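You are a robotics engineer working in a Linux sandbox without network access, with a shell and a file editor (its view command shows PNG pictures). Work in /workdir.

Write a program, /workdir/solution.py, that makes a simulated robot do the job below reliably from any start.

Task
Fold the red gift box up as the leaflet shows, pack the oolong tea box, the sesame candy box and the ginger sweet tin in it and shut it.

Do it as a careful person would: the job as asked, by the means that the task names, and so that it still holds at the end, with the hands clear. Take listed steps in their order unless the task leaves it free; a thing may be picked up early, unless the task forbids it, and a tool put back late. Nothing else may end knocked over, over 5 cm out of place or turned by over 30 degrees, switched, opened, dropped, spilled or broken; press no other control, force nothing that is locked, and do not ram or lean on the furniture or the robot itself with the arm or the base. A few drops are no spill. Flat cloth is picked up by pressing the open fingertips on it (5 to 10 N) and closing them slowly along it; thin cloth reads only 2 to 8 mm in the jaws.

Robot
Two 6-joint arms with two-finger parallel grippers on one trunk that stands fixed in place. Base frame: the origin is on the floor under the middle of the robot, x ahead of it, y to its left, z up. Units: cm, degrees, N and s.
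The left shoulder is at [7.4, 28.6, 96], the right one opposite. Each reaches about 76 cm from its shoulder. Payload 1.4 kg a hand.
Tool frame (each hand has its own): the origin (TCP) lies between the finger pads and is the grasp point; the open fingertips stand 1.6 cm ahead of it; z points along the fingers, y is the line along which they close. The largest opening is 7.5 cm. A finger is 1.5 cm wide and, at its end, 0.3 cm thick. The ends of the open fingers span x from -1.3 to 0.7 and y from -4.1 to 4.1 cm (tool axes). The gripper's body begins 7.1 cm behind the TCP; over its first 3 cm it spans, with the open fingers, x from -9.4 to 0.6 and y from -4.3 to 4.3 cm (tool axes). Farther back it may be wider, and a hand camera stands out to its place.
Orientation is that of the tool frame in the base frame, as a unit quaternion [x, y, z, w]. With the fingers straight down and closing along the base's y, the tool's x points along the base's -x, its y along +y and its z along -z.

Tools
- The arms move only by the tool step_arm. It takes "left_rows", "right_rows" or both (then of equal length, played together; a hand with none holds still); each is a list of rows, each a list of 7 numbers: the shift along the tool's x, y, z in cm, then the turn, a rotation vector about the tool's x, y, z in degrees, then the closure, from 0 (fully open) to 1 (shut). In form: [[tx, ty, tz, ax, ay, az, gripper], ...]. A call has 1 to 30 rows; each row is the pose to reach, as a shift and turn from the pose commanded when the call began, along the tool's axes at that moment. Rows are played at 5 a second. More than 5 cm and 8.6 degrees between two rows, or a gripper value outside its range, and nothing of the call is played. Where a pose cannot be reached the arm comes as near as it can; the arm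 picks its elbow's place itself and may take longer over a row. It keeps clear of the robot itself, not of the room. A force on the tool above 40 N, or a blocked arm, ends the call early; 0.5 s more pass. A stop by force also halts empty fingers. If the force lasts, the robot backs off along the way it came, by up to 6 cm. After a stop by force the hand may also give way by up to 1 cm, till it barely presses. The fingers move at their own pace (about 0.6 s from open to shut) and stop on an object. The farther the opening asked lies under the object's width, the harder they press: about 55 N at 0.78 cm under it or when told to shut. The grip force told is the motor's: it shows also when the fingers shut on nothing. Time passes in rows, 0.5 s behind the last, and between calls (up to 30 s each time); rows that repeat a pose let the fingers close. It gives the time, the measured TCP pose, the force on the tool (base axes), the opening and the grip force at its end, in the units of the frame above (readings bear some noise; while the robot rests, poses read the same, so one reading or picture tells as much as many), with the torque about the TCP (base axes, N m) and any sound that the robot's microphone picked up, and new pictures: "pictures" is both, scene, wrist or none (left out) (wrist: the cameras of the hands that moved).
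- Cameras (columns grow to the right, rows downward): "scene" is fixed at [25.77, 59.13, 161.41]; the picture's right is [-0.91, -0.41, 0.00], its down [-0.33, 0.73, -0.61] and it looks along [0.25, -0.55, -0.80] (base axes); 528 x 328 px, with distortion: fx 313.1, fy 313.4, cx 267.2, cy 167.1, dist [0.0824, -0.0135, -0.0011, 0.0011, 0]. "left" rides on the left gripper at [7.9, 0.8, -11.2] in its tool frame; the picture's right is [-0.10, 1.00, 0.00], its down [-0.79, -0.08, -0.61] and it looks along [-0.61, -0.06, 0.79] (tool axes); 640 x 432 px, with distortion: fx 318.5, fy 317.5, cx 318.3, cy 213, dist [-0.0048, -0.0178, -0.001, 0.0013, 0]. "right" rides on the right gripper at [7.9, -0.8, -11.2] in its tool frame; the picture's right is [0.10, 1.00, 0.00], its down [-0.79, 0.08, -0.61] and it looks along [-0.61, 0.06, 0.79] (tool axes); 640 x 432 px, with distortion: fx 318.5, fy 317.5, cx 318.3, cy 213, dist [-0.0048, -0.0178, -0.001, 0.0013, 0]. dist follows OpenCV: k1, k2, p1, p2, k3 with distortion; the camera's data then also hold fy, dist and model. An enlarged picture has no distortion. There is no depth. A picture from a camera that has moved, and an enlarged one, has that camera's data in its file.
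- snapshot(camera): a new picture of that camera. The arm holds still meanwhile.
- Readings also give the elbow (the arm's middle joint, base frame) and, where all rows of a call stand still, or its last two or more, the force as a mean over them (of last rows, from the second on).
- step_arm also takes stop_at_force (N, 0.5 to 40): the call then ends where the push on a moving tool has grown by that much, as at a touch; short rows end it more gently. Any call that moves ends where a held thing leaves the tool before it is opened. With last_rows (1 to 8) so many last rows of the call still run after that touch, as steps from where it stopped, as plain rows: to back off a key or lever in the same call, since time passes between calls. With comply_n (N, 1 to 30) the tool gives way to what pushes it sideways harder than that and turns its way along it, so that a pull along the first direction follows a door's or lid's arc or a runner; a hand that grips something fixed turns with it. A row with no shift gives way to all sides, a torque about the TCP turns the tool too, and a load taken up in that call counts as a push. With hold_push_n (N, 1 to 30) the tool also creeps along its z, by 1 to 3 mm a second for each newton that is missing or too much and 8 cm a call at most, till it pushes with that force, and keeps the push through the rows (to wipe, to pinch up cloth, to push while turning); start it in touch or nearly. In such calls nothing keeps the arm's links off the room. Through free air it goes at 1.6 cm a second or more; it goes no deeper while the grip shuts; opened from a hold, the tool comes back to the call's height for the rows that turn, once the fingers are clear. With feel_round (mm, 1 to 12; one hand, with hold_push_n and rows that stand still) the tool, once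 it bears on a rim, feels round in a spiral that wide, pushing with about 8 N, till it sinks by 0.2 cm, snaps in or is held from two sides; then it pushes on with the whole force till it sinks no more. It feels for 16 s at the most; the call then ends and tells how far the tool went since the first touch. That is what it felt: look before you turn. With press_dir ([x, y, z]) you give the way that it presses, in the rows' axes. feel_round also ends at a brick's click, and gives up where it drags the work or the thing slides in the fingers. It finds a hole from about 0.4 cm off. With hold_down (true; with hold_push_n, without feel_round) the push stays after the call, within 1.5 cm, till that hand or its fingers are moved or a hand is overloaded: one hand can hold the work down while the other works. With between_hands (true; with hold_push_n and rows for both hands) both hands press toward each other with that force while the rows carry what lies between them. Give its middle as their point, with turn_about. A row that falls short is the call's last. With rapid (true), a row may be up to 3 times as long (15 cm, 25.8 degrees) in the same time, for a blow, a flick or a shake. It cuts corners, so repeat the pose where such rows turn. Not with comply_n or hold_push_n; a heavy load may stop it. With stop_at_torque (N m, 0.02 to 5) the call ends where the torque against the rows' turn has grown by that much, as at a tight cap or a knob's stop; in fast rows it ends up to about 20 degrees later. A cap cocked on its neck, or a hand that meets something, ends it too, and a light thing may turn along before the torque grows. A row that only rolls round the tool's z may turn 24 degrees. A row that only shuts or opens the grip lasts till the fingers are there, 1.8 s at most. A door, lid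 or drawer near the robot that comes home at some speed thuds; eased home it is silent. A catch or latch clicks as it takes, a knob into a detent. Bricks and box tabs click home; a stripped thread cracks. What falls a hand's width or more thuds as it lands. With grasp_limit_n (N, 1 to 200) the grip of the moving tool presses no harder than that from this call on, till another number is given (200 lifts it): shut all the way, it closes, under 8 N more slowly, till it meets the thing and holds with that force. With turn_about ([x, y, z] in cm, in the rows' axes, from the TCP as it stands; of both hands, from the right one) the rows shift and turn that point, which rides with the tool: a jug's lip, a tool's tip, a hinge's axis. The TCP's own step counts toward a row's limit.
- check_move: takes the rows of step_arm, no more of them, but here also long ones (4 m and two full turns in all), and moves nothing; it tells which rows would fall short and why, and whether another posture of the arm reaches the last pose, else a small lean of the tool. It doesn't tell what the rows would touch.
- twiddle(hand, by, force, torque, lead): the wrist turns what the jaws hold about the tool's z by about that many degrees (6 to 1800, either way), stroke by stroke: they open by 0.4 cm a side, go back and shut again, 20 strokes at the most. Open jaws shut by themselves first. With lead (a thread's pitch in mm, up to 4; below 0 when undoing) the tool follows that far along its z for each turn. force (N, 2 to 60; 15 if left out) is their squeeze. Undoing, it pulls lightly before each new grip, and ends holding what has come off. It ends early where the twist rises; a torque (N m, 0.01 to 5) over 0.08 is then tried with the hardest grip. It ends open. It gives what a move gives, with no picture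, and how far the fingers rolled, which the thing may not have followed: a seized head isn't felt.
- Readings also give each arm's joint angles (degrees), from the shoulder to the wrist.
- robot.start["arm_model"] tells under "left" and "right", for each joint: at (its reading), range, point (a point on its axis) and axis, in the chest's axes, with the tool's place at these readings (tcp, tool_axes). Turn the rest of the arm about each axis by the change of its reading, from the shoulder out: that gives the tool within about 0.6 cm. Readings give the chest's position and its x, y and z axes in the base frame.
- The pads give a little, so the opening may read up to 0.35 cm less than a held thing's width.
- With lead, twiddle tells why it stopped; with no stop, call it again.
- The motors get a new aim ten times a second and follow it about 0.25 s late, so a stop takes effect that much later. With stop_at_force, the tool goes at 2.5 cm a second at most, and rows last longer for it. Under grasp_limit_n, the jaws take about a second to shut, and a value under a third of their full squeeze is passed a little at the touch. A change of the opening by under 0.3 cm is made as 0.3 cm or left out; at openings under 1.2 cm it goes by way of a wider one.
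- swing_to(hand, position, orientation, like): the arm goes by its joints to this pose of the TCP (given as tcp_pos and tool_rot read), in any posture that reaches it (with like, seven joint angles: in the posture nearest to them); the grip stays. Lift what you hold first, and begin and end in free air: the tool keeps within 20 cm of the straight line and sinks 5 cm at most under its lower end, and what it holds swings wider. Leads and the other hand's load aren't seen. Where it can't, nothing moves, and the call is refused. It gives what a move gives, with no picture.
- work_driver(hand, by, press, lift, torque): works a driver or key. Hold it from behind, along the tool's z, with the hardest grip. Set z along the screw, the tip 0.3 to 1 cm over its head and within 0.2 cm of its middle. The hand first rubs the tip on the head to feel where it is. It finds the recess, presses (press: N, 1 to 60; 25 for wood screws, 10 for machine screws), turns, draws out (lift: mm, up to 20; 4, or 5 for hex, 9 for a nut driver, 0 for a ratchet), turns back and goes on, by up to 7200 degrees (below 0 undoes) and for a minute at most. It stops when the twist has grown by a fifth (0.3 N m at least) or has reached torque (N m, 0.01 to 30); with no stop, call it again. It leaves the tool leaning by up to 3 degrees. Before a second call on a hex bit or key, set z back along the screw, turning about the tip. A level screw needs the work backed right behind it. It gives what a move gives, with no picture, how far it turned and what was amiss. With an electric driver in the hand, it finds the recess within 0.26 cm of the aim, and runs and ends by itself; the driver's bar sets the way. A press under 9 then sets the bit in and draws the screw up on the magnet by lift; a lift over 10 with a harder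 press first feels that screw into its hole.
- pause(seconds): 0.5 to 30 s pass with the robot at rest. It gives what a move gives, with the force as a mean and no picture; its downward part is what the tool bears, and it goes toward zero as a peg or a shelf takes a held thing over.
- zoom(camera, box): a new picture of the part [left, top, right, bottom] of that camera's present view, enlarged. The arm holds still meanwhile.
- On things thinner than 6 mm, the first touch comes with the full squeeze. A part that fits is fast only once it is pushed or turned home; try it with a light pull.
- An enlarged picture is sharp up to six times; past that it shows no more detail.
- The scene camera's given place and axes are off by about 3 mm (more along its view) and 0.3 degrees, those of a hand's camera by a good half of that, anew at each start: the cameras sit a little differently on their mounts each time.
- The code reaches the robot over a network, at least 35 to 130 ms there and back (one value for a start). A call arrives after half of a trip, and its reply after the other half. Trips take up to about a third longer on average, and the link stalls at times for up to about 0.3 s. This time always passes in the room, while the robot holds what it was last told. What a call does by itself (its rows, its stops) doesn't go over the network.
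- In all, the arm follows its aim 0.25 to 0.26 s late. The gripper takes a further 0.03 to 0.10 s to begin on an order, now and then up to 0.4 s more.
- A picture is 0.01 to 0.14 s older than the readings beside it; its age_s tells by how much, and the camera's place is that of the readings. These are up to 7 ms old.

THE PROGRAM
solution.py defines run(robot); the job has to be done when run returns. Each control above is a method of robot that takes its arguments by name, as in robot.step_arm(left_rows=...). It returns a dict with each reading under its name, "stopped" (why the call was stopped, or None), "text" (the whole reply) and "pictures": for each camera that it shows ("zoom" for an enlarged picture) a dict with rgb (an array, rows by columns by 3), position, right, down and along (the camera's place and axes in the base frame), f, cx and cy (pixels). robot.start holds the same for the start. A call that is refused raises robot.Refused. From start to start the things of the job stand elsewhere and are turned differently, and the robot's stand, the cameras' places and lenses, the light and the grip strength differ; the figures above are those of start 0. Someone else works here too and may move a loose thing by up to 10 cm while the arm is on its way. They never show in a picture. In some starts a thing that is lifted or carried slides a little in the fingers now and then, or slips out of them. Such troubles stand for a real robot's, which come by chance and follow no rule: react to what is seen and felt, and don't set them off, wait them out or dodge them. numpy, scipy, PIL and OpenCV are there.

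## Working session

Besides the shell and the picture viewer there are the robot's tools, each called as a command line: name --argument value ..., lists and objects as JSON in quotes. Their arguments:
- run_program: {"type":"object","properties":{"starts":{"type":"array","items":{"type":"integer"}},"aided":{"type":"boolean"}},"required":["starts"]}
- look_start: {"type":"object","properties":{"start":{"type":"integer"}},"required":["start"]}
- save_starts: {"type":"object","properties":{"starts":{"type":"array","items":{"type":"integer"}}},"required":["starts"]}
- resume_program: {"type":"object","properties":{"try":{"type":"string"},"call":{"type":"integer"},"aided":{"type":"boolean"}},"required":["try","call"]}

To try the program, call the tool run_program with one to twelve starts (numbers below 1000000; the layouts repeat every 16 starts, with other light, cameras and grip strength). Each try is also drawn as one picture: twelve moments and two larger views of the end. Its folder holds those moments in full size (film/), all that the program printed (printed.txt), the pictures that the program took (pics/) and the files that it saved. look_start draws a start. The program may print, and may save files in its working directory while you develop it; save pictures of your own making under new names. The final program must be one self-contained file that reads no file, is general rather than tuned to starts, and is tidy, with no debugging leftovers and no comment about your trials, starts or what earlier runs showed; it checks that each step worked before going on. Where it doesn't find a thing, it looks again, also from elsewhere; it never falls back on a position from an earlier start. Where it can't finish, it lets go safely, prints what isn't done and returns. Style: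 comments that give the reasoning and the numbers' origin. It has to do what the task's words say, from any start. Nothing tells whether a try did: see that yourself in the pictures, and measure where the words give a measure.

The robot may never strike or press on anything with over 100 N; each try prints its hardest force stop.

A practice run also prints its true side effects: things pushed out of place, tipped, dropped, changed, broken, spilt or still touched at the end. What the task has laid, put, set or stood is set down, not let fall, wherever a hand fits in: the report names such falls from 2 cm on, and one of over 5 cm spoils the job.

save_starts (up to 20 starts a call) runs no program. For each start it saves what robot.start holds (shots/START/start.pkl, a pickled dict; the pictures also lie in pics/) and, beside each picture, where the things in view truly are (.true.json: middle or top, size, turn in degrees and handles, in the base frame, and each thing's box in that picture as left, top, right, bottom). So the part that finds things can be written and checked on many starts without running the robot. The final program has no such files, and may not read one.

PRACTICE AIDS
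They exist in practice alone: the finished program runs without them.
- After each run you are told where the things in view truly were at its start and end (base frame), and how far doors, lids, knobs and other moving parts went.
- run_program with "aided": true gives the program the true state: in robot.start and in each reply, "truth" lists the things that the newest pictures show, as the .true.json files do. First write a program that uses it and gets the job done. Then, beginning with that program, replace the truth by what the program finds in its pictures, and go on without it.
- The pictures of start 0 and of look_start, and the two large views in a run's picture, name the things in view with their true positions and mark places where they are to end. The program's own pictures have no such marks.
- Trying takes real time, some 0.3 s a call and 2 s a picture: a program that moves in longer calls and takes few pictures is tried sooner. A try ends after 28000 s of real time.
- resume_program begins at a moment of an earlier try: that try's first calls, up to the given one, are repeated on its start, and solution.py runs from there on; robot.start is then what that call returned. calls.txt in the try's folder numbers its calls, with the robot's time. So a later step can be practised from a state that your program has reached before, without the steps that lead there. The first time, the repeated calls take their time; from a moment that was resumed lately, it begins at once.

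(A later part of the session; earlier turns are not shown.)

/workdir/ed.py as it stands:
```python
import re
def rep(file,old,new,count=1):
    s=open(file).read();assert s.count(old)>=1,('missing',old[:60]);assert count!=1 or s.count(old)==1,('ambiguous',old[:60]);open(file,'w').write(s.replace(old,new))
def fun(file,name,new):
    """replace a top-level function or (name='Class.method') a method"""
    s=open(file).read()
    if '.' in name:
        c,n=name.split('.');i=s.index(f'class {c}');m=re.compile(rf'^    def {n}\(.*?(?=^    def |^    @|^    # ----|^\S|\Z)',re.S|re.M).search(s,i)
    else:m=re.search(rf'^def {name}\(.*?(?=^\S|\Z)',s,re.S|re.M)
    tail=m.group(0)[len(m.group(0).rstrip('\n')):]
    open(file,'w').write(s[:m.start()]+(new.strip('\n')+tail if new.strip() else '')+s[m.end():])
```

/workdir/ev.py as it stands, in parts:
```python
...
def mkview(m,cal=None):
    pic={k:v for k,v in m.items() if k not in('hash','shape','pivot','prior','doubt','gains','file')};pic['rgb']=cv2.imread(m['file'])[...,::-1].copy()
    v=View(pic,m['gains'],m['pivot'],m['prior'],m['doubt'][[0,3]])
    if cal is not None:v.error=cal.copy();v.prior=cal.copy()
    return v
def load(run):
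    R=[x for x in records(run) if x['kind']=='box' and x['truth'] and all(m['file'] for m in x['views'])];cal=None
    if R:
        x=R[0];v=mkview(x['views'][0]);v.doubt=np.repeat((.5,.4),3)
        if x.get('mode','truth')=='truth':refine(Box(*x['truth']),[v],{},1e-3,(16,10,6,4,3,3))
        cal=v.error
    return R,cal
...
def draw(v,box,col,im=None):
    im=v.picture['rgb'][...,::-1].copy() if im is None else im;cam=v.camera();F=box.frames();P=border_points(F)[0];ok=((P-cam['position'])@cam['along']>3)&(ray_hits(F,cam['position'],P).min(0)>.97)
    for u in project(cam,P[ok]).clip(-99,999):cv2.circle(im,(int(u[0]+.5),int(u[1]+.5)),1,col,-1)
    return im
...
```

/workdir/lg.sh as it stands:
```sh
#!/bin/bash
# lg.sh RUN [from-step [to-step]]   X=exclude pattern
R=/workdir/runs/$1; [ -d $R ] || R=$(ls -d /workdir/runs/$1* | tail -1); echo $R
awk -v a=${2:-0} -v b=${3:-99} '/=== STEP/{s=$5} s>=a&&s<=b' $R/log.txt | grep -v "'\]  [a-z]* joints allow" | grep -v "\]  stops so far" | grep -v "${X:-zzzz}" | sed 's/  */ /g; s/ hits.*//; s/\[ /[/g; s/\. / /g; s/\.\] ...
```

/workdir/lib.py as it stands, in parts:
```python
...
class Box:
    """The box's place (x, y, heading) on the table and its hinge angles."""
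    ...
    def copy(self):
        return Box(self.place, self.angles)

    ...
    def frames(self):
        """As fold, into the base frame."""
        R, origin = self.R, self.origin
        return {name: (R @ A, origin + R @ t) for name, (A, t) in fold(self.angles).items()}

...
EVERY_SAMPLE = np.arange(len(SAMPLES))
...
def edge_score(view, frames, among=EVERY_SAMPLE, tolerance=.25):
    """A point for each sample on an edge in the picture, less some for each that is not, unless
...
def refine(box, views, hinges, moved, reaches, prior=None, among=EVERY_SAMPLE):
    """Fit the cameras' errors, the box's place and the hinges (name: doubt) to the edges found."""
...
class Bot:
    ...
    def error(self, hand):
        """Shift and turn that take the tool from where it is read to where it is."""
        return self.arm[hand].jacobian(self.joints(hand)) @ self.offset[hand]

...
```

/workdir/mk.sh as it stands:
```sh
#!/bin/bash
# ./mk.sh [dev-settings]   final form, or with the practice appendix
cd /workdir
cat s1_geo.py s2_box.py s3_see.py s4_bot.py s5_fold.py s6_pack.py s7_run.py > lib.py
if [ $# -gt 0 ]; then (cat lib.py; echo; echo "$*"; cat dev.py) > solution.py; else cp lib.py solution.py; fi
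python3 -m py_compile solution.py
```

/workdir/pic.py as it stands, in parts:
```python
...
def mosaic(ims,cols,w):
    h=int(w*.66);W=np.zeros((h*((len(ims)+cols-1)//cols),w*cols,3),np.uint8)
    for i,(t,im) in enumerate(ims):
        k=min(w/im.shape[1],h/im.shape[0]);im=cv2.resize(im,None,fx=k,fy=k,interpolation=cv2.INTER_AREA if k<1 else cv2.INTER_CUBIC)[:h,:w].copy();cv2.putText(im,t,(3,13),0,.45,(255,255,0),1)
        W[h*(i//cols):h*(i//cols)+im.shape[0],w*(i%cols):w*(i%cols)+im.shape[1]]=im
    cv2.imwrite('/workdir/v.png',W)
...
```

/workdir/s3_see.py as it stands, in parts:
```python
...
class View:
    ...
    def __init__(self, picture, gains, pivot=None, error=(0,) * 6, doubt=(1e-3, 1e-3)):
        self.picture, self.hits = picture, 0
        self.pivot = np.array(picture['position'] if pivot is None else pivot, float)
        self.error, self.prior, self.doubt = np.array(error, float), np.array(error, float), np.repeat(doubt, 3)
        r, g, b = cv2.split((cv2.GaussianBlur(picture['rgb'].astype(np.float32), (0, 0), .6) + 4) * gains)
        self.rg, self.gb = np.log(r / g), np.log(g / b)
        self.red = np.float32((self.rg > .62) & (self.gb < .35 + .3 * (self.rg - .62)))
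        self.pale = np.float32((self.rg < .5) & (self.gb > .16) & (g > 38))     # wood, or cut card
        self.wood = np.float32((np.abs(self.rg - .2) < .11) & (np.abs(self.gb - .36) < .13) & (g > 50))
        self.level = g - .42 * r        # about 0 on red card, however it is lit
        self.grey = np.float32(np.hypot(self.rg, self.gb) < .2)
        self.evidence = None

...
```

```bash
cd /workdir && cat > dbg2.py <<'E'
import sys
from ev import *
ims=[]
for run,n,ks in (('084_start49',757,(1,2)),('084_start55',716,(1,2)),('084_start48',459,(2,)),('084_start58',404,(1,2)),('084_start52',630,(1,2)),('084_start53',628,(2,)),('084_start54',316,(1,2))):
    R,cal=load(run);x=min(R,key=lambda x:abs(x['n']-n))
    for k in ks:
        v=mkview(x['views'][k]);im=v.picture['rgb'][...,::-1].copy()
        h,w=v.rg.shape;g=(v.level/1.)
        P=[(h-40,w//2),(h-120,w//2+20),(h-120,w//2-20)]
        rgb=cv2.GaussianBlur(v.picture['rgb'].astype(np.float32),(0,0),2)
        print(run,n,k,x['views'][k]['gains'].round(2),[(rgb[p].round().astype(int).tolist(),round(float(cv2.blur(v.rg,(5,5))[p]),2),round(float(cv2.blur(v.gb,(5,5))[p]),2)) for p in P])
        im[v.grey>0]=(255,100,0);ims.append((f'{run[4:]} {n}.{k}',im))
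mosaic(ims,4,400)
E
python3 dbg2.py
```

```text
084_start49 757 1 [0.9 1.  1.1] [([57, 51, 44], 0.04, 0.02), ([50, 41, 31], 0.11, 0.11), ([31, 24, 17], 0.17, 0.2)]
084_start49 757 2 [1.3 1.4 1.5] [([42, 38, 34], 0.03, -0.02), ([25, 20, 15], 0.12, 0.13), ([96, 76, 53], 0.16, 0.24)]
084_start55 716 1 [1.  1.1 1.2] [([40, 36, 32], 0.0, -0.02), ([38, 28, 20], 0.16, 0.16), ([17, 10, 6], 0.31, 0.21)]
084_start55 716 2 [0.9 1.  1. ] [([53, 47, 43], 0.04, -0.02), ([37, 28, 21], 0.17, 0.16), ([136, 107, 73], 0.17, 0.32)]
084_start48 459 2 [1.3 1.4 1.4] [([33, 31, 29], 0.02, -0.0), ([12, 8, 7], 0.3, 0.07), ([27, 18, 15], 0.33, 0.08)]
084_start58 404 1 [1.1 1.1 1.1] [([49, 49, 47], -0.03, 0.0), ([64, 64, 62], -0.03, -0.01), ([70, 67, 65], -0.01, -0.01)]
084_start58 404 2 [1.1 1.1 1.2] [([39, 36, 32], 0.09, 0.06), ([34, 27, 21], 0.2, 0.19), ([9, 5, 4], 0.39, 0.08)]
084_start52 630 1 [0.9 0.9 0.9] [([35, 36, 35], -0.0, 0.01), ([51, 51, 52], 0.03, -0.03), ([30, 26, 21], 0.16, 0.2)]
084_start52 630 2 [1.1 1.1 1.1] [([34, 34, 34], 0.0, -0.01), ([21, 16, 12], 0.25, 0.22), ([24, 21, 18], 0.15, 0.12)]
084_start53 628 2 [1.1 1.1 1.2] [([41, 37, 34], 0.08, 0.03), ([30, 23, 18], 0.21, 0.18), ([77, 63, 44], 0.2, 0.33)]
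084_start54 316 1 [1.2 1.2 1.3] [([52, 48, 46], -0.01, -0.01), ([39, 28, 24], 0.24, 0.08), ([45, 35, 31], 0.17, 0.04)]
084_start54 316 2 [1.  1.  1.1] [([29, 27, 24], 0.01, 0.01), ([25, 20, 17], 0.11, 0.02), ([18, 13, 10], 0.19, 0.09)]
```

View /workdir/v.png

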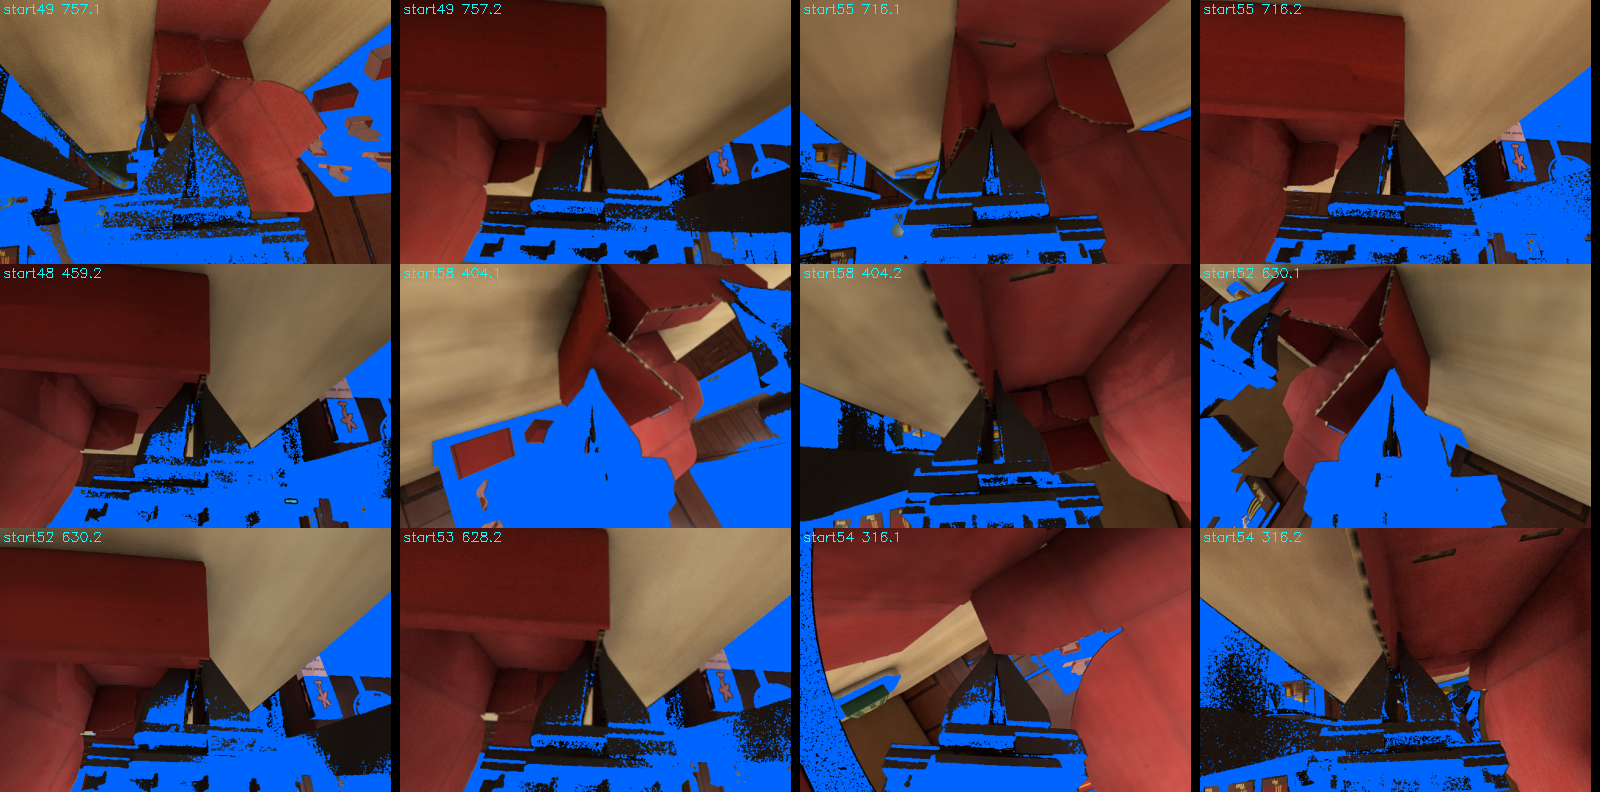

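```bash
cd /workdir && python3 - <<'E'
from ed import *
rep('s3_see.py',"self.grey = np.float32(np.hypot(self.rg, self.gb) < .2)","self.grey = np.float32((np.hypot(self.rg, self.gb) < .2) | (self.rg < .5) & (g < 45))     # the arms")
E
sed -i 's/if big or np.abs(o\[.dp.\]\/(1,1,3)).max()>.8 or max(o\[.jump.\],default=0)>1:/if big or np.abs(o["dp"]\/(1,1,3)).max()>1.5 or max(o["jump"],default=0)>1.5:/' ev.py
./mk.sh >/dev/null; time N=90 TOL=6 python3 ev.py '084_*' 2>&1 | cut -c1-1200
```

```text
084s48 150 prebend_ba [-0.2 -0.3 -0.2] back 62-7(g60) lid -1+9(g5) [204, 50] [0.2]
084s48 411 stroke [-0.2 -0.3 -0.7] Lbackear -39-9(g-40) [177, 0, 51] [0.  0.2]
084s48 433 stroke [-0.2 -0.3 -0.1] Lbackear 67+16(g145) [226, 0, 33] [0.  0.3]
084s48 455 stroke [-0.3 -0.3 -0.2] Lbackear 75+7(g149) [216, 19, 40] [0.1 0.3]
084s48 459 stroke [-0.3 -0.2 -0.2] Lbackear 75+12(g82) [222, 3, 39] [0.  0.2]
084s48 476 stroke [-0.2 -0.3  0.1] Lbackear 76+7(g145) [224, 20, 40] [0.2 0.3]
084s48 480 stroke [-0.2 -0.3 -0. ] Lbackear 76+11(g82) [224, 2, 37] [0.  0.2]
084s48 497 stroke [-0.2 -0.2  0.2] Lbackear 77+9(g145) [219, 20, 39] [0.2 0.3]
084s48 501 stroke [-0.2 -0.3  0.1] Lbackear 77+10(g77) [225, 2, 38] [0.  0.3]
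084s48 518 stroke [-0.2 -0.2  0.3] Lbackear 77+7(g141) [221, 21, 38] [0.2 0.3]
084s48 522 stroke [-0.2 -0.2  0.1] Lbackear 77+10(g84) [220, 2, 37] [0.  0.3]
084s49 383 overfold_b [ 0.3  0.2 -0. ] Lbackear -27+12(g-15) Rbackear -27+12(g-15) [217, 36] [0.2]
084s49 545 stroke [0.3 0.  0.1] Rfrontear 93-10(g88) [239, 109, 30] [0.3 0.6]
084s49 675 __init__ [0.3 0.2 0.4] front 90+17(g90) [197, 89] [0.1]
084s50 211 prebend_ba [0.6 0.5 0.2] lid 9+156(g5) [161, 17] [0.3]
084s50 245 overfold_b [0.6 0.6 0.4] Lbackear -7-8(g-15) Rbackear -7-8(g-15) [187, 0] [0.]
084s50 410 __init__ [ 0.6  0.4 -0. ] front 74-7(g75) [242, 126] [1.3]
084s51 118 hold_floor [-0.3 -0.5 -0.1] front 69-10(g73) [272] []
084s51 208 overfold_b [-0.3 -0.6 -1. ] Rbackear -40+12(g-28) [208, 52] [0.]
084s51 269 stroke [-0.3 -0.6 -0.2] Rbackear 160-7(g151) [258, 0, 70] [0.  0.5]
084s52 258 overfold_b [ 0.7 -0.1 -0.1] Lbackear -34+9(g-22) Rbackear -34+11(g-22) [175, 37] [0.1]
084s52 272 fold_back [ 0.7 -0.4  0.2] Lbackear -32+8(g-24) [246, 38, 116] [0.7 0.2]
084s52 579 stroke [ 0.7 -0.2 -0. ] Lfrontear 148+8(g145) [199, 55, 45] [0.4 0.3]
084s52 586 stroke [ 0.7 -0.2 -0.1] Lfrontear 89+9(g88) [184, 95, 45] [0.5 0.3]
084s53 157 attempt [ 0.5 -0.2 -0.1] front* 24-24(g0) [228, 112] [0.4]
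084s53 260 push_back_ [ 0.4 -0.2  0.2] lid -1-8(g-1) [181, 30] [1.1]
084s53 265 overfold_b [ 0.4 -0.1  0.2] Lbackear -9-8(g-15) Rbackear -9-8(g-15) [177, 35] [1.2]
084s53 287 fold_back [ 0.5 -0.2  0.1] Lbackear -36+9(g-19) [261, 32, 99] [0.3 0.3]
084s53 577 stroke [ 0.5 -0.3 -0.3] Lfrontear 145+7(g145) [227, 49, 35] [0.4 0.3]
084s53 608 lift_side [ 0.4 -0.2  0.2] Linner 13+9(g26) [151, 99, 33] [0.6 0.4]
084s54 258 overfold_b [0.4 0.2 0.1] Rbackear -32+6(g-26) [226, 48] [0.]
084s54 262 overfold_b [0.4 0.2 0. ] Rbackear -45+17(g-28) [231, 58] [0.1]
084s54 316 stroke [ 0.3  0.1 -0.5] Rbackear 11+36(g17) [97, 0, 14] [0.  0.2]
084s54 326 stroke [0.5 0.4 0.3] front* 84+18(g102) back* 94+26(g121) Rbackear 1-7(g13) [90, 24, 29] [0.3 0.5]
084s54 354 stroke [ 0.4  0.2 -0.2] Rbackear 158-10(g145) [232, 4, 54] [0.4 0.3]
084s54 386 stroke [ 0.4  0.2 -0. ] Rfrontear 140+6(g145) [232, 69, 43] [0.5 0.3]
084s54 564 stroke [ 0.3  0.1 -0.7] Lbackear 158-8(g142) [224, 3, 53] [0.  0.3]
084s54 594 stroke [ 0.4  0.1 -0.6] Lfrontear 147+9(g141) [209, 47, 40] [0.2 0.3]
084s54 606 stroke [ 0.4  0.1 -0.6] Lfrontear 92+7(g88) [215, 79, 41] [0.3 0.3]
084s55 346 fold_back [ 0.8 -0.1  0.2] Lbackear -35+16(g-19) [236, 36, 107] [0.3 0.2]
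084s56 264 overfold_b [-0.2 -0.3  0.4] Lbackear -9-7(g-15) [105, 35] [0.9]
084s56 377 stroke [-0.3 -0.2  0.5] Rfrontear 161-21(g138) [262, 74, 33] [0.1 0.6]
084s56 428 raise_side [-0.2 -0.2  0.6]  [243, 79] [1.6]
084s56 509 stand_back [-0.2 -0.1  0.2] Rinner* 62-9(g53) [203, 91] [0.6]
084s56 519 stand_back [-0.3 -0.1  0. ] Rinner* 62-9(g52) [198, 87, 25] [0.3 0.6]
084s58 196 prebend_ba [ 0.9 -1.3 -0.6] lid 7+8(g5) [189, 39] [0.4]
084s58 223 overfold_b [ 0.9 -1.2 -0.6] Lbackear -7-8(g-15) Rbackear -7-9(g-15) [164, 1] [0.4]
084s58 257 fold_back [ 0.8 -1.3 -0.1] Lbackear -42+14(g-31) [241, 39, 82] [0.5 0.1]
084s58 404 raise_side [ 0.9 -1.3 -0.3] Rinner 46+28(g57) [253, 116, 9] [0.4 0.5]
084s58 483 stroke [ 0.8 -1.3 -0.5] Lbackear -42+13(g-43) [175, 26, 62] [0.6 0.2]
084s58 528 stroke [ 0.8 -1.3 -0.5]  [180, 101, 40] [1.6 0.2]
084s58 558 stroke [ 0.8 -1.3 -0.4] Lfrontear 160-15(g144) [232, 54, 41] [0.2 0.2]
084s60 161 lift_front [ 0.1  0.3 -0.4] front 32-11(g14) [259, 106] [0.2]
084s60 241 prebend_ba [ 0.1  0.4 -0.6] back 68-9(g60) lid -8+13(g5) [127, 46] [0.2]
084s60 307 overfold_b [ 0.1  0.5 -0.7] Lbackear -29+13(g-17) Rbackear -29+13(g-17) [160, 32] [0.2]
084s60 311 overfold_b [-0.   0.6 -0.9] Rbackear -37+6(g-30) [145, 35] [0.1]
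084s60 557 __init__ [ 0.1  0.4 -1. ] front 90+20(g90) [129, 92] [0.3]
084s60 633 stroke [ 0.1  0.3 -0.9] Lfrontear 88+10(g88) [163, 77, 42] [0.2 0.3]
084s63 85 lift_front [ 0.2 -0.4  0.5] front 33+7(g14) [337, 106] [0.2]
084s63 113 hold_floor [ 0.1 -0.4  0.6] front 72-7(g75) [291] []
084s63 194 overfold_b [ 0.  -0.4  0.5] Lbackear -25+9(g-15) Rbackear -25+10(g-15) [204, 37] [0.1]
084s63 202 overfold_b [ 0.  -0.4  0.5] Lbackear -46+16(g-29) Rbackear -46+17(g-29) [201, 30] [0.2]
084s63 291 stroke [ 0.1 -0.5 -0.1] Rfrontear 141+11(g145) [259, 56, 34] [0.6 0.6]
084s63 510 stroke [ 0.1 -0.5 -0.1] Lfrontear 152+7(g137) [207, 46, 38] [0.2 0.1]
084s63 701 end_wall [ 0.1 -0.6  0.3] Louter 90-6(g47) Linner 109-69(g79) [182, 40, 33] [0.2 0.2]
65 bad of 603 dt mean 0.45 max 1.5
lift_fron front 11 +0.2/4.7; fold_fron front 12 -1.6/3.0; fold_fron Lfrontear 12 -1.4/3.5; fold_fron Rfrontear 11 -1.3/2.0; hold_floo front 12 -1.8/5.6; lift_lid back 12 +0.0/0.6; lift_lid lid 12 -0.0/0.7; lift_lid tuckflap 12 +0.2/0.6; turn_page back 12 -0.1/1.2; turn_page lid 12 -0.1/1.9; turn_page tuckflap 12 +0.3/1.1; prebend_b back 12 -1.2/6.0; prebend_b lid 12 +1.9/10.4; push_back back 18 +1.3/2.1; push_back lid 18 -0.1/3.1; overfold_ back 44 -0.6/2.8; overfold_ lid 44 +1.0/3.9; overfold_ Lbackear 44 +0.4/7.9; overfold_ Rbackear 42 +0.8/9.5; fold_back back 17 -0.3/0.9; fold_back lid 17 +0.3/1.2; fold_back Lbackear 17 +0.8/8.7; fold_back Rbackear 17 +0.9/1.4; fold_back front 17 -1.2/1.9; __init__ front 29 -0.1/4.3; stroke Rbackear 52 -0.6/2.4; stroke back 79 -1.0/2.3; stroke Rfrontear 48 -0.2/4.2; lift_side Router 12 -0.3/0.6; lift_side Rinner 12 +0.0/0.8; stand_bac back 13 -0.6/1.0; raise_sid Router 15 -0.2/1.3; raise_sid Rinner 15 +1.0/1.9; stroke Lbackear 56 -0.3/7.4; stroke Lfrontear 32 +1.8/7.6; lift_side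 Louter 9 +0.1/0.3; lift_side Linner 9 +0.3/1.5; raise_sid Louter 9 +0.0/0.4; raise_sid Linner 9 -0.7/1.4; twist_tuc lid 8 +1.2/1.7; twist_tuc tuckflap 8 +0.7/1.4; end_wa
real	2m30.265s
user	4m50.468s
sys	0m0.971s
```

```bash
cd /workdir && N=999 W=175 ./lg.sh 084_start48 409 460 | cut -c1-175; echo; N=999 W=175 ./lg.sh 084_start49 690 725 | cut -c1-175
```

```text
/workdir/runs/084_start48

/workdir/runs/084_start49
```

```bash
cd /workdir && cat lg.sh; ls runs/084_start48 | head; grep -c '' runs/084_start48/printed.txt; grep -n '=== STEP' runs/084_start48/printed.txt; cat dev.py | head -120
```

```text
#!/bin/bash
# lg.sh RUN [from-step [to-step]]   X=exclude pattern
R=/workdir/runs/$1; [ -d $R ] || R=$(ls -d /workdir/runs/$1* | tail -1); echo $R
awk -v a=${2:-0} -v b=${3:-99} '/=== STEP/{s=$5} s>=a&&s<=b' $R/log.txt | grep -v "'\]  [a-z]* joints allow" | grep -v "\]  stops so far" | grep -v "${X:-zzzz}" | sed 's/  */ /g; s/ hits.*//; s/\[ /[/g; s/\. / /g; s/\.\]/]/g' | awk '{$2="";print}' | cut -c1-${W:-170} | head -${N:-120}
calls.txt
film
film.png
hash.pkl
log.txt
pics
printed.txt
rec.pkl
solution.py
step0.pkl
1

# ================= practice appendix (MODE='truth'|'vision', RESUME=(run,step index), STOP=step index)
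import pickle,sys,os,time,copy,traceback
MODE=globals().get('MODE','vision');RESUME=globals().get('RESUME');STOP=globals().get('STOP',99);FILM=globals().get('FILM',0)
np.set_printoptions(precision=1,suppress=True,linewidth=200)
LOG=open('log.txt','w');REC=open('rec.pkl','wb');TRUTH={};LASTPIC=[0];CLOCK=[0,0]
def log(*a):print('%4d %6.1f'%(CLOCK[1],CLOCK[0]),*a,file=LOG,flush=True)
def short(k):return k.replace('left ','L').replace('right ','R').replace(' wall','').replace(' ','')
def where(skip=('<genexpr>','go','move','track','play','see','look','approach','travel','<lambda>','measure','park','call','back_off','wait','where','<listcomp>','<dictcomp>')):
    f=sys._getframe(1)
    while f.f_code.co_name in skip or f.f_code.co_name.startswith('d_'):f=f.f_back
    return f'{f.f_code.co_name}:{f.f_lineno}'
class Spy:
    def __init__(s,r):s.r=r;s.start=r.start;s.Refused=r.Refused;s.note(r.start)
    def note(s,r):
        CLOCK[0]=r.get('t',CLOCK[0])
        for t in r.get('truth') or []:TRUTH[t['name'].replace('red gift box ','')]=dict(t,t=CLOCK[0],n=CLOCK[1])
    def __getattr__(s,k):
        def call(**kw):
            try:r=getattr(s.r,k)(**kw)
            except s.Refused as e:log('REFUSED',where(),k,str(e)[:300]);raise
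            CLOCK[1]+=1;s.note(r)
            extra=[l for l in r['text'].split('\n') if l.strip() and not re.match(r'(t:|left_|right_|chest|scene|left:|right:|zoom|truth|It is shown|pic|left joints allow|right joints allow|stops so far)',l)]
            if k=='step_arm' and (r['stopped'] or extra):log('  !',where(),[h[0] for h in kw if 'rows' in h],r['stopped'] or '',' | '.join(extra)[:230])
            return r
        return call
def true_box(b):
    t=TRUTH['red gift box'];return Box([*t['centre'][:2],b.box.place[2]+wrap(t['yaw']-b.box.place[2])],{k:TRUTH[k]['now'] if k in TRUTH else b.box.angles[k] for k in HINGES})
def meta(v):return dict({k:x for k,x in v.picture.items() if k!='rgb'},hash=int(v.picture['rgb'].sum(dtype=np.int64)),shape=v.picture['rgb'].shape,pivot=v.pivot,prior=v.prior,doubt=v.doubt,gains=v.gains)
_vi=View.__init__
def d_vi(s,picture,gains,*a,**k):_vi(s,picture,gains,*a,**k);s.gains=gains
View.__init__=d_vi
_follow=follow;BOT=[None]
BIAS=[np.zeros(3)]
def follow(box,views,hinges,moved):
    try:d_follow(box,views,hinges,moved)
    except (Bumped,Stuck):raise
    except Exception:log('DEVBUG',traceback.format_exc()[-700:])
def d_follow(box,views,hinges,moved):
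    b=BOT[0];prior=box.copy();w=where(skip=('follow','see','approach','measure','<lambda>'));T=None
    def old():return [k for k in HINGES if k not in TRUTH or TRUTH[k]['t']<CLOCK[0]-1.5]
    if TRUTH:
        if TRUTH['red gift box']['t']<CLOCK[0]-1.5 or any(k in hinges or abs(prior.angles[k])>3 and k not in LOCKED for k in old()):b.view('scene')
        T=true_box(b)
    stale=old() if T else []
    pickle.dump(dict(kind='box',mode=MODE,n=CLOCK[1],where=w,prior=(prior.place,prior.angles),hinges=hinges,moved=moved,views=[meta(v) for v in views],truth=T and (T.place,T.angles),stale=stale,
                     tilt=T and TRUTH['red gift box'].get('tilt'),q={h:b.joints(h) for h in END},closure=dict(b.closure),offset=copy.deepcopy(b.offset)),REC);REC.flush()
    if MODE=='truth':
        box.place=T.place;box.angles.update({k:T.angles[k] for k in HINGES if k not in stale})
        for v in views[1:]:register(box,v)
    else:_follow(box,views,hinges,moved)
    txt=' '.join('%s=%.0f%s'%(short(k),box.angles[k],'' if MODE=='truth' or not T else '(%s%.0f)'%('~'*(k in stale),T.angles[k]))+'~'*(k in stale and MODE=='truth') for k in HINGES
                 if k in hinges or T and abs(T.angles[k]-box.angles[k])>3.5 and k not in stale or abs(box.angles[k]-prior.angles[k])>3.5)
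    log('see',w,box.place,('err %s'%(box.place-T.place-BIAS[0]) if MODE!='truth' else '')+(' tilt %s'%TRUTH['red gift box'].get('tilt'))*bool(TRUTH['red gift box'].get('tilt')) if T else '',txt,'hits',[v.hits for v in views])
    if MODE=='hybrid':
        e={k:box.angles[k]-T.angles[k] for k in HINGES if k not in stale}
        for h in END:
            if h+' inner wall' in e:e[h+' inner wall']+=e.pop(h+' wall top',0)
        bad=[k for k in e if abs(e[k])>(12 if 'inner' in k or 'tuck' in k or 'top' in k else 8)];far=np.abs((box.place-T.place-BIAS[0])/(1.3,1.3,4)).max()>1
        if bad or far:
            log('MISS',w,'place'*bool(far),*['%s %.0f(%.0f)'%(short(k),box.angles[k],T.angles[k]) for k in bad])
            box.angles.update({k:T.angles[k] for k in HINGES if k not in stale})
            if far:box.place=T.place+BIAS[0]
            for v in views[1:]:v.error=v.prior.copy();register(box,v)
LOCKED=[k for k in HINGES if 'ear' in k or 'top' in k or 'inner' in k or 'outer' in k]
_fb=find_blank
def find_blank(b):
    ok=_fb(b);log('blank',ok,b.box and b.box.place,true_box(b).place if TRUTH and b.box else '','tray',b.tray,'edge',b.edge)
    if MODE=='truth':b.box.place=true_box(b).place
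    elif TRUTH and ok:BIAS[0]=np.clip(b.box.place-true_box(b).place,-1,1)
    return ok
_fi=fit_item
def fit_item(item,view,**k):
    before=item.place.copy();ok=_fi(item,view,**k);t=TRUTH.get(item.name)
    pickle.dump(dict(kind='item',n=CLOCK[1],name=item.name,prior=before,views=[meta(view)],truth=t),REC);REC.flush()
    log('item',where(skip=('fit_item',)),item.name[:6],ok,item.place,'moved',item.place-before,t and (t['centre'],t['yaw'],t.get('tilt')));return ok
_learn=Bot.learn
def d_learn(b,hand,view):
    _learn(b,hand,view);d=view.error-view.prior
    if view.hits<=30 or np.abs(d[:3]).max()>.7:log('  learn',where(),hand,'hits',view.hits,d)
Bot.learn=d_learn
_go=Bot.go
def d_go(b,goals,**kw):
    try:return _go(b,goals,**kw)
    finally:
        if b.box:
            log('    go',where(),*['%s tip %s goal %s F %s w %.2f g %.0f'%(h[0],b.tip(h),b.box.R.T@(b.goal[h].p+b.goal[h].R@TIP-b.box.origin),b.box.R.T@b.now[h+'_force'],b.width(h),b.now[h+'_gripper_force']) for h in goals if b.box])
            if TRUTH and FILM and where().split(':')[0] in FILM and CLOCK[0]>LASTPIC[0]+1.5:probe(b,list(goals))
Bot.go=d_go
def probe(b,hands):
    t0=CLOCK[0];b.view('scene');vs={h:b.view(h) for h in END};T=true_box(b);LASTPIC[0]=CLOCK[0];txt=''
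    for h in hands:
        v=vs[h];register(T,v);p,R=b.reading(h);p=p+v.error[:3];R=T.R.T@from_vector(v.error[3:])@R
        txt+=' true tip %s z %s y %s n%d'%(T.R.T@(p-T.origin)+R@TIP,(R[:,2]*100).round(),(R[:,1]*100).round(),v.hits)
    log('      ',' '.join('%s=%.0f'%(short(k),x['now'])+'~'*(x['t']<t0) for k,x in TRUTH.items() if 'now' in x and (abs(x['now']-b.box.angles.get(k,0))>2 or WATCH and re.search(WATCH,k))),'tilt',TRUTH['red gift box'].get('tilt'),txt)
WATCH=globals().get('WATCH')
_bp=Bot.best_place
def d_bp(b,*a):p=_bp(b,*a);log('place',where(),p);return p
Bot.best_place=d_bp
_co=carry_out;STEP=[0]
def carry_out(b,step,*a):
    i=STEP[0];STEP[0]+=1
    if RESUME and i<RESUME[1]:return
    if i>=STOP:raise Stuck('practice stop')
    g=b.grip and {k:(v if k!='box' else (v.place,v.angles)) for k,v in b.grip.__dict__.items() if k!='b'}
    st={k:v for k,v in b.__dict__.items() if k not in('robot','now','arm','box','grip','goal')}
    pickle.dump((st,MODEL[0],b.box and (b.box.place,b.box.angles),g,{h:x.__dict__ for h,x in b.goal.items()},TRUTH,CLOCK),open(f'step{i}.pkl','wb'))
    log('=== STEP',i,step.__name__,*[getattr(x,'name',x) for x in a],'real %.0f'%(time.time()-T0))
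    try:_co(b,step,*a)
    except Exception as e:log('FAILED',repr(e)[:200]);raise
_init=Bot.__init__;MODEL=[None];T0=time.time()
def d_init(b,robot):
    global RESUME
    BOT[0]=b
    if not RESUME:MODEL[0]={k:robot.start[k] for k in('arm_model','chest position')};return _init(b,robot)
    import glob
    t=robot.start.get('t') or robot.r.pause(seconds=.5)['t']-.6
    found=[(abs(pickle.load(open(f,'rb'))[-1][0]-t),f) for r in RESUME.split() for f in glob.glob(f'/workdir/runs/{r}*/step*.pkl')]
    d,f=min(found,key=lambda x:(round(x[0],2),[-ord(c) for c in x[1]]));RESUME=(f,int(re.search(r'step(\d+)',f).group(1)));log('resume',f,'%.2f'%d)
    st,MODEL[0],box,g,goal,tr,ck=pickle.load(open(f,'rb'))
```

```bash
cd /workdir && W=150 N=75 ./lg.sh 084_start48 5 5 | sed -n 12,62p; echo; W=150 N=45 ./lg.sh 084_start49 5 5 | sed -n 14,40p
```

```text
399  go let_go:1323 l tip [-24.9 -13.3 19.9] goal [-25 -12.6 20.3] F [0.4 -0.1 -1.9] w 4.48
400  go __init__:1261 r tip [5.2 -6.2 10.8] goal [2.9 -6.3 11.2] F [2 -2.3 0.8] w 4.56
402  see __init__:1261 [44.4 12.2 -92 ] err [-0 0.1 -0.1] front=94(90) Rwalltop=90(84) Rinner=90(95)
403  go __init__:1263 r tip [4.5 -6 3.6] goal [4.8 -6.4 3.5] F [1.1 -1.9 1.5] w 4.56
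404  go __init__:1264 r tip [4.7 -6.3 3.3] goal [4.8 -6.4 3.5] F [0.2 -0.8 0.2] w 0.24
405  go press:1302 r tip [4.7 -6.6 3 ] goal [4.8 -6.4 3.5] F [3.6 -1.8 11.5] w 0.24
406  see hold:1337 [44.5 12.2 -91.7] err [-0.1 0.1 0.2] Rwalltop=90(84) Rinner=90(95)
407  go stroke:1692 l tip [-17 13.2 5.7] goal [-17.5 13.8 6.4] F [-0.2 -3.4 1.4] w 0.00
411  see stroke:1692 [44.5 12.2 -91.7] err [-0.1 0.1 -0.8] Lbackear=-48(-39) Rwalltop=90(84) Rinner=90(95)
411  MISS stroke:1692 Lbackear -48(-39)
411  learn stroke:1692 left
412  go stroke:1694 l tip [-13.3 13.1 1.9] goal [-13.4 13.2 2.6] F [-2.6 6.1 -1.3] w 0.00
413  go stroke:1695 l tip [-13.1 11.7 2.2] goal [-13 11.7 2.6] F [-0.2 -1.2 1.1] w 0.00
414  go stroke:1695 l tip [-13.7 10.1 2.2] goal [-13.8 10.7 2.7] F [-2.1 5.7 -2.1] w 0.00
415  go stroke:1695 l tip [-14.1 9.1 2.5] goal [-14.4 9.6 2.9] F [-2.2 5.8 -1.3] w 0.00
416  go stroke:1695 l tip [-14.5 8.1 3 ] goal [-14.7 8.4 3.1] F [-2.3 4.3 -1.2] w 0.00
417  go stroke:1695 l tip [-14.8 7.4 3.1] goal [-14.8 7.2 3.3] F [1.3 -2.5 0.3] w 0.00
418  go stroke:1695 l tip [-15.1 6.2 3.4] goal [-14.7 5.8 3.5] F [-2.4 2.3 -0.7] w 0.00
419  go stroke:1695 l tip [-15 5 3.5] goal [-14.6 4.8 3.2] F [-3.9 5.4 -1.2] w 0.00
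420  go stroke:1695 l tip [-13.7 3.8 3.6] goal [-14.2 4 3.2] F [-4.1 3.7 -1.8] w 0.00
421  go stroke:1695 l tip [-13 3.3 3.6] goal [-13.5 3.4 3.2] F [-1.8 2.8 -1.5] w 0.00
422  go stroke:1695 l tip [-12.4 3.1 3.5] goal [-12.7 3.1 3.3] F [-2.2 3.4 -0.7] w 0.00
423  go stroke:1695 l tip [-12.1 3 3.4] goal [-11.9 2.9 3.3] F [-3.4 3.1 -2.4] w 0.00
424  go stroke:1695 l tip [-11.4 3.1 3.6] goal [-11.1 2.8 3.5] F [-2.4 1.5 -1.2] w 0.00
425  go stroke:1695 l tip [-11 3.3 3.8] goal [-10.4 2.8 3.7] F [-3.8 1.5 -1.2] w 0.00
426  go stroke:1695 l tip [-10.8 3.3 4 ] goal [-9.6 2.6 3.9] F [-4.4 3 -1.5] w 0.00
427  go stroke:1695 l tip [-10.3 3.2 4.1] goal [-8.8 2.5 4.2] F [-7 2.7 -3.4] w 0.00
428  go stroke:1695 l tip [-9.6 3.4 4.2] goal [-7.9 2.6 4.3] F [-7.5 3.7 -3.3] w 0.00
429  go stroke:1695 l tip [-4.4 2.3 5 ] goal [-7.2 3.1 4.3] F [2.8 0.9 -1.7] w 0.00
430  go stroke:1695 l tip [-5.3 2.8 4.6] goal [-6.6 3.7 4.2] F [-0.2 0.4 0.7] w 0.00
433  see stroke:1696 [44.9 11.3 -95.1] err [-0.1 0.1 -0.2] back=87(90) Lbackear=86(67)
433  MISS stroke:1696 Lbackear 86(67)
433  learn stroke:1696 left
434  go stroke:1708 l tip [-8.8 -2.8 11.7] goal [-9 -2.9 12.2] F [0.2 0.7 -2.1] w 0.00
437  see stroke:1709 [44.9 11.3 -95 ] err [0 0.1 -0.1] back=89(90) Lbackear=66(67)
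437  learn stroke:1709 left
438  go stroke:1692 l tip [-17.1 1.5 5.3] goal [-18.6 4.1 7.7] F [2.6 -3.3 1.6] w 0.00
442  see stroke:1692 [44.9 11.5 -95.1] err [0.1 0.2 -0.2] Lbackear=68(67)
442  learn stroke:1692 left
443  go stroke:1694 l tip [-13.4 3.5 3.2] goal [-13.5 3.4 3.2] F [1.5 -4 1.7] w 0.00
444  go stroke:1695 l tip [-11.9 2.4 3.2] goal [-12.7 3 3.2] F [-0.2 -0.4 0.3] w 0.00
445  go stroke:1695 l tip [-11.4 2.7 2.8] goal [-11.9 2.8 3.3] F [-2 2.3 -1.3] w 0.00
446  go stroke:1695 l tip [-11 3 3.6] goal [-11.1 2.8 3.5] F [-1.2 1.8 -1.6] w 0.00
447  go stroke:1695 l tip [-10.5 3 3.7] goal [-10.4 2.8 3.7] F [-1.2 3.6 -2.8] w 0.00
448  go stroke:1695 l tip [-10.4 2.9 3.8] goal [-9.6 2.5 3.9] F [-2.2 3.2 -3.4] w 0.00
449  go stroke:1695 l tip [-9.9 2.7 3.7] goal [-8.8 2.5 4.1] F [-3 1.4 -1.1] w 0.00
450  go stroke:1695 l tip [-7.7 2.2 4.1] goal [-7.9 2.6 4.2] F [-1.1 -0.1 -0.8] w 0.00
451  go stroke:1695 l tip [-6.6 3.8 5.6] goal [-7.2 3.1 4.2] F [0.3 1 0.1] w 0.00
452  go stroke:1695 l tip [-6.3 3.9 5.1] goal [-6.6 3.6 4.2] F [-0.3 -0.3 1.9] w 0.00
455  see stroke:1696 [44.8 11.3 -95.2] err [-0.1 0.1 -0.3] back=84(86) Lbackear=82(75)
455  learn stroke:1696 left

675  see __init__:1261 [44.1 12.2 -91.6] err [0.1 0.1 0.6] front=108(90)
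675  MISS __init__:1261 front 108(90)
676  go __init__:1263 r tip [4.5 -6.3 3.7] goal [4.8 -6.4 3.5] F [0.4 -0.3 1.4] w 4.52
677  go __init__:1264 r tip [4.6 -6.4 3.5] goal [4.8 -6.4 3.5] F [0.5 0.4 1.1] w 0.23
678  go press:1302 r tip [4.7 -6.5 3.2] goal [4.8 -6.4 3.5] F [3.4 -1.7 11 ] w 0.23
680  see hold:1337 [44.3 12.1 -91.6] err [-0 0 0.6]
681  go stroke:1692 l tip [-17.3 12.2 5.8] goal [-16.8 12.2 5.7] F [-1.6 3 -0.2] w 0.00
685  see stroke:1692 [44.2 12.1 -91.8] err [-0 0 0.5] Lbackear=-33(-33)
686  go stroke:1694 l tip [-13.9 12.6 2.4] goal [-13.9 12.7 2.6] F [-1.7 4.2 -0.2] w 0.00
687  go stroke:1695 l tip [-13.4 11.1 1.9] goal [-13 11.8 2.5] F [-1.4 5.2 -2.4] w 0.00
688  go stroke:1695 l tip [-13.8 10.6 2.2] goal [-13.8 10.7 2.7] F [-1.4 3.5 -1.8] w 0.00
689  go stroke:1695 l tip [-14.4 9.6 2.6] goal [-14.4 9.6 2.9] F [-3.7 6.5 -2 ] w 0.00
690  go stroke:1695 l tip [-14.5 8.3 3.1] goal [-14.7 8.5 3.1] F [0 3.2 -1.1] w 0.00
691  go stroke:1695 l tip [-14.6 7.1 3.4] goal [-14.8 7.2 3.3] F [-2.5 4.4 -2 ] w 0.00
692  go stroke:1695 l tip [-14.5 5.9 3.6] goal [-14.7 5.9 3.5] F [-1.9 2.8 -0.3] w 0.00
693  go stroke:1695 l tip [-14.5 5 3.5] goal [-14.6 4.9 3.2] F [-1.4 1 0.4] w 0.00
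694  go stroke:1695 l tip [-14.1 4.2 3.5] goal [-14.2 4 3.2] F [-2.7 4.1 -3.1] w 0.00
695  go stroke:1695 l tip [-13.5 3.5 3.5] goal [-13.5 3.5 3.3] F [-1.7 2 -1.1] w 0.00
696  go stroke:1695 l tip [-12.8 3.1 3.5] goal [-12.7 3.1 3.3] F [-2.3 3.1 -2.7] w 0.00
697  go stroke:1695 l tip [-11.9 2.9 3.6] goal [-11.9 2.9 3.3] F [-2.8 1.7 -0.5] w 0.00
698  go stroke:1695 l tip [-11.1 2.9 3.6] goal [-11.1 2.9 3.5] F [-1.8 1.7 -0.9] w 0.00
699  go stroke:1695 l tip [-10.4 2.9 3.9] goal [-10.4 2.8 3.7] F [-1.2 2.4 -1 ] w 0.00
700  go stroke:1695 l tip [-9.7 2.8 4.1] goal [-9.6 2.6 4 ] F [-1.8 -0.7 -2.3] w 0.00
701  go stroke:1695 l tip [-8.9 2.7 4.4] goal [-8.8 2.5 4.2] F [-1.5 1.3 -2.4] w 0.00
702  go stroke:1695 l tip [-8.1 2.8 4.5] goal [-7.9 2.6 4.3] F [-2.3 -0.9 -3.4] w 0.00
703  go stroke:1695 l tip [-7.3 3.3 4.5] goal [-7.2 3.1 4.3] F [-1.4 0.6 -1.8] w 0.00
704  go stroke:1695 l tip [-6.8 3.6 4.3] goal [-6.6 3.7 4.3] F [-0.3 0.1 -1.1] w 0.00
```

```bash
cd /workdir && cat > dbg3.py <<'E'
import sys
from ev import *
ims=[]
for run,ns in (('084_start48',(411,437,442,459)),('084_start49',(685,)),('084_start51',(265,))):
  R,cal=load(run)
  for n in ns:
    x=min(R,key=lambda x:abs(x['n']-n));T=Box(*x['truth']);v=mkview(x['views'][1]);best=None
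    for a in (-5,0,5):
      for c in (-5,0,5):
        v.error=v.prior.copy();v.error[3:]+=a*np.array(v.picture['right'])+c*np.array(v.picture['down'])
        refine(T.copy(),[v],{},1e-3,(32,20,12,7,4,3));s=edge_score(v,T.frames(),EVERY_SAMPLE,.1)
        if best is None or s>best[0]:best=s,v.error.copy(),v.hits,a,c
    print(run,n,v.prior,best[0],best[1]-v.prior,best[2:])
    v.error=v.prior.copy();im=draw(v,T,(255,255,0));v.error=best[1];ims.append((f'{run[4:]} {n}',draw(v,T,(0,255,0),im)))
mosaic(ims,3,600)
E
python3 dbg3.py
```

```text
084_start48 411 [-1.  -0.6 -1.3  1.4  6.   0.7] 54.918583168302526 [-1.7 -0.1 -1.3 -2.4  3.3  0.3] (70, 5, 0)
084_start48 437 [-2.3  0.1 -4.   1.1  8.6  1. ] -30.543504530567485 [ 0.5 -0.1 -1.2  2.   3.9  0.6] (10, 0, 5)
084_start48 442 [-2.7 -1.2 -2.4 -1.4  8.5 -0. ] 46.58299047215907 [ 2.6  0.8  1.9  0.7 -3.7  1.2] (66, -5, 0)
084_start48 459 [-2.3  0.1 -4.   1.2  8.6  0.9] -37.90453139871726 [ 0.9 -0.  -1.4  3.6  5.   1.2] (9, 5, 5)
084_start49 685 [-0.2  0.6 -0.5 -1.   0.8  1.1] 31.25633933589156 [ 0.3 -0.4  0.7 -1.1 -0.5 -0.2] (47, -5, 5)
084_start51 265 [ 1.1 -1.3 -1.6 -1.8  2.4 -1.7] 0 [ 0.   0.   0.  -0.3 -3.9 -3.1] (0, -5, 0)
```

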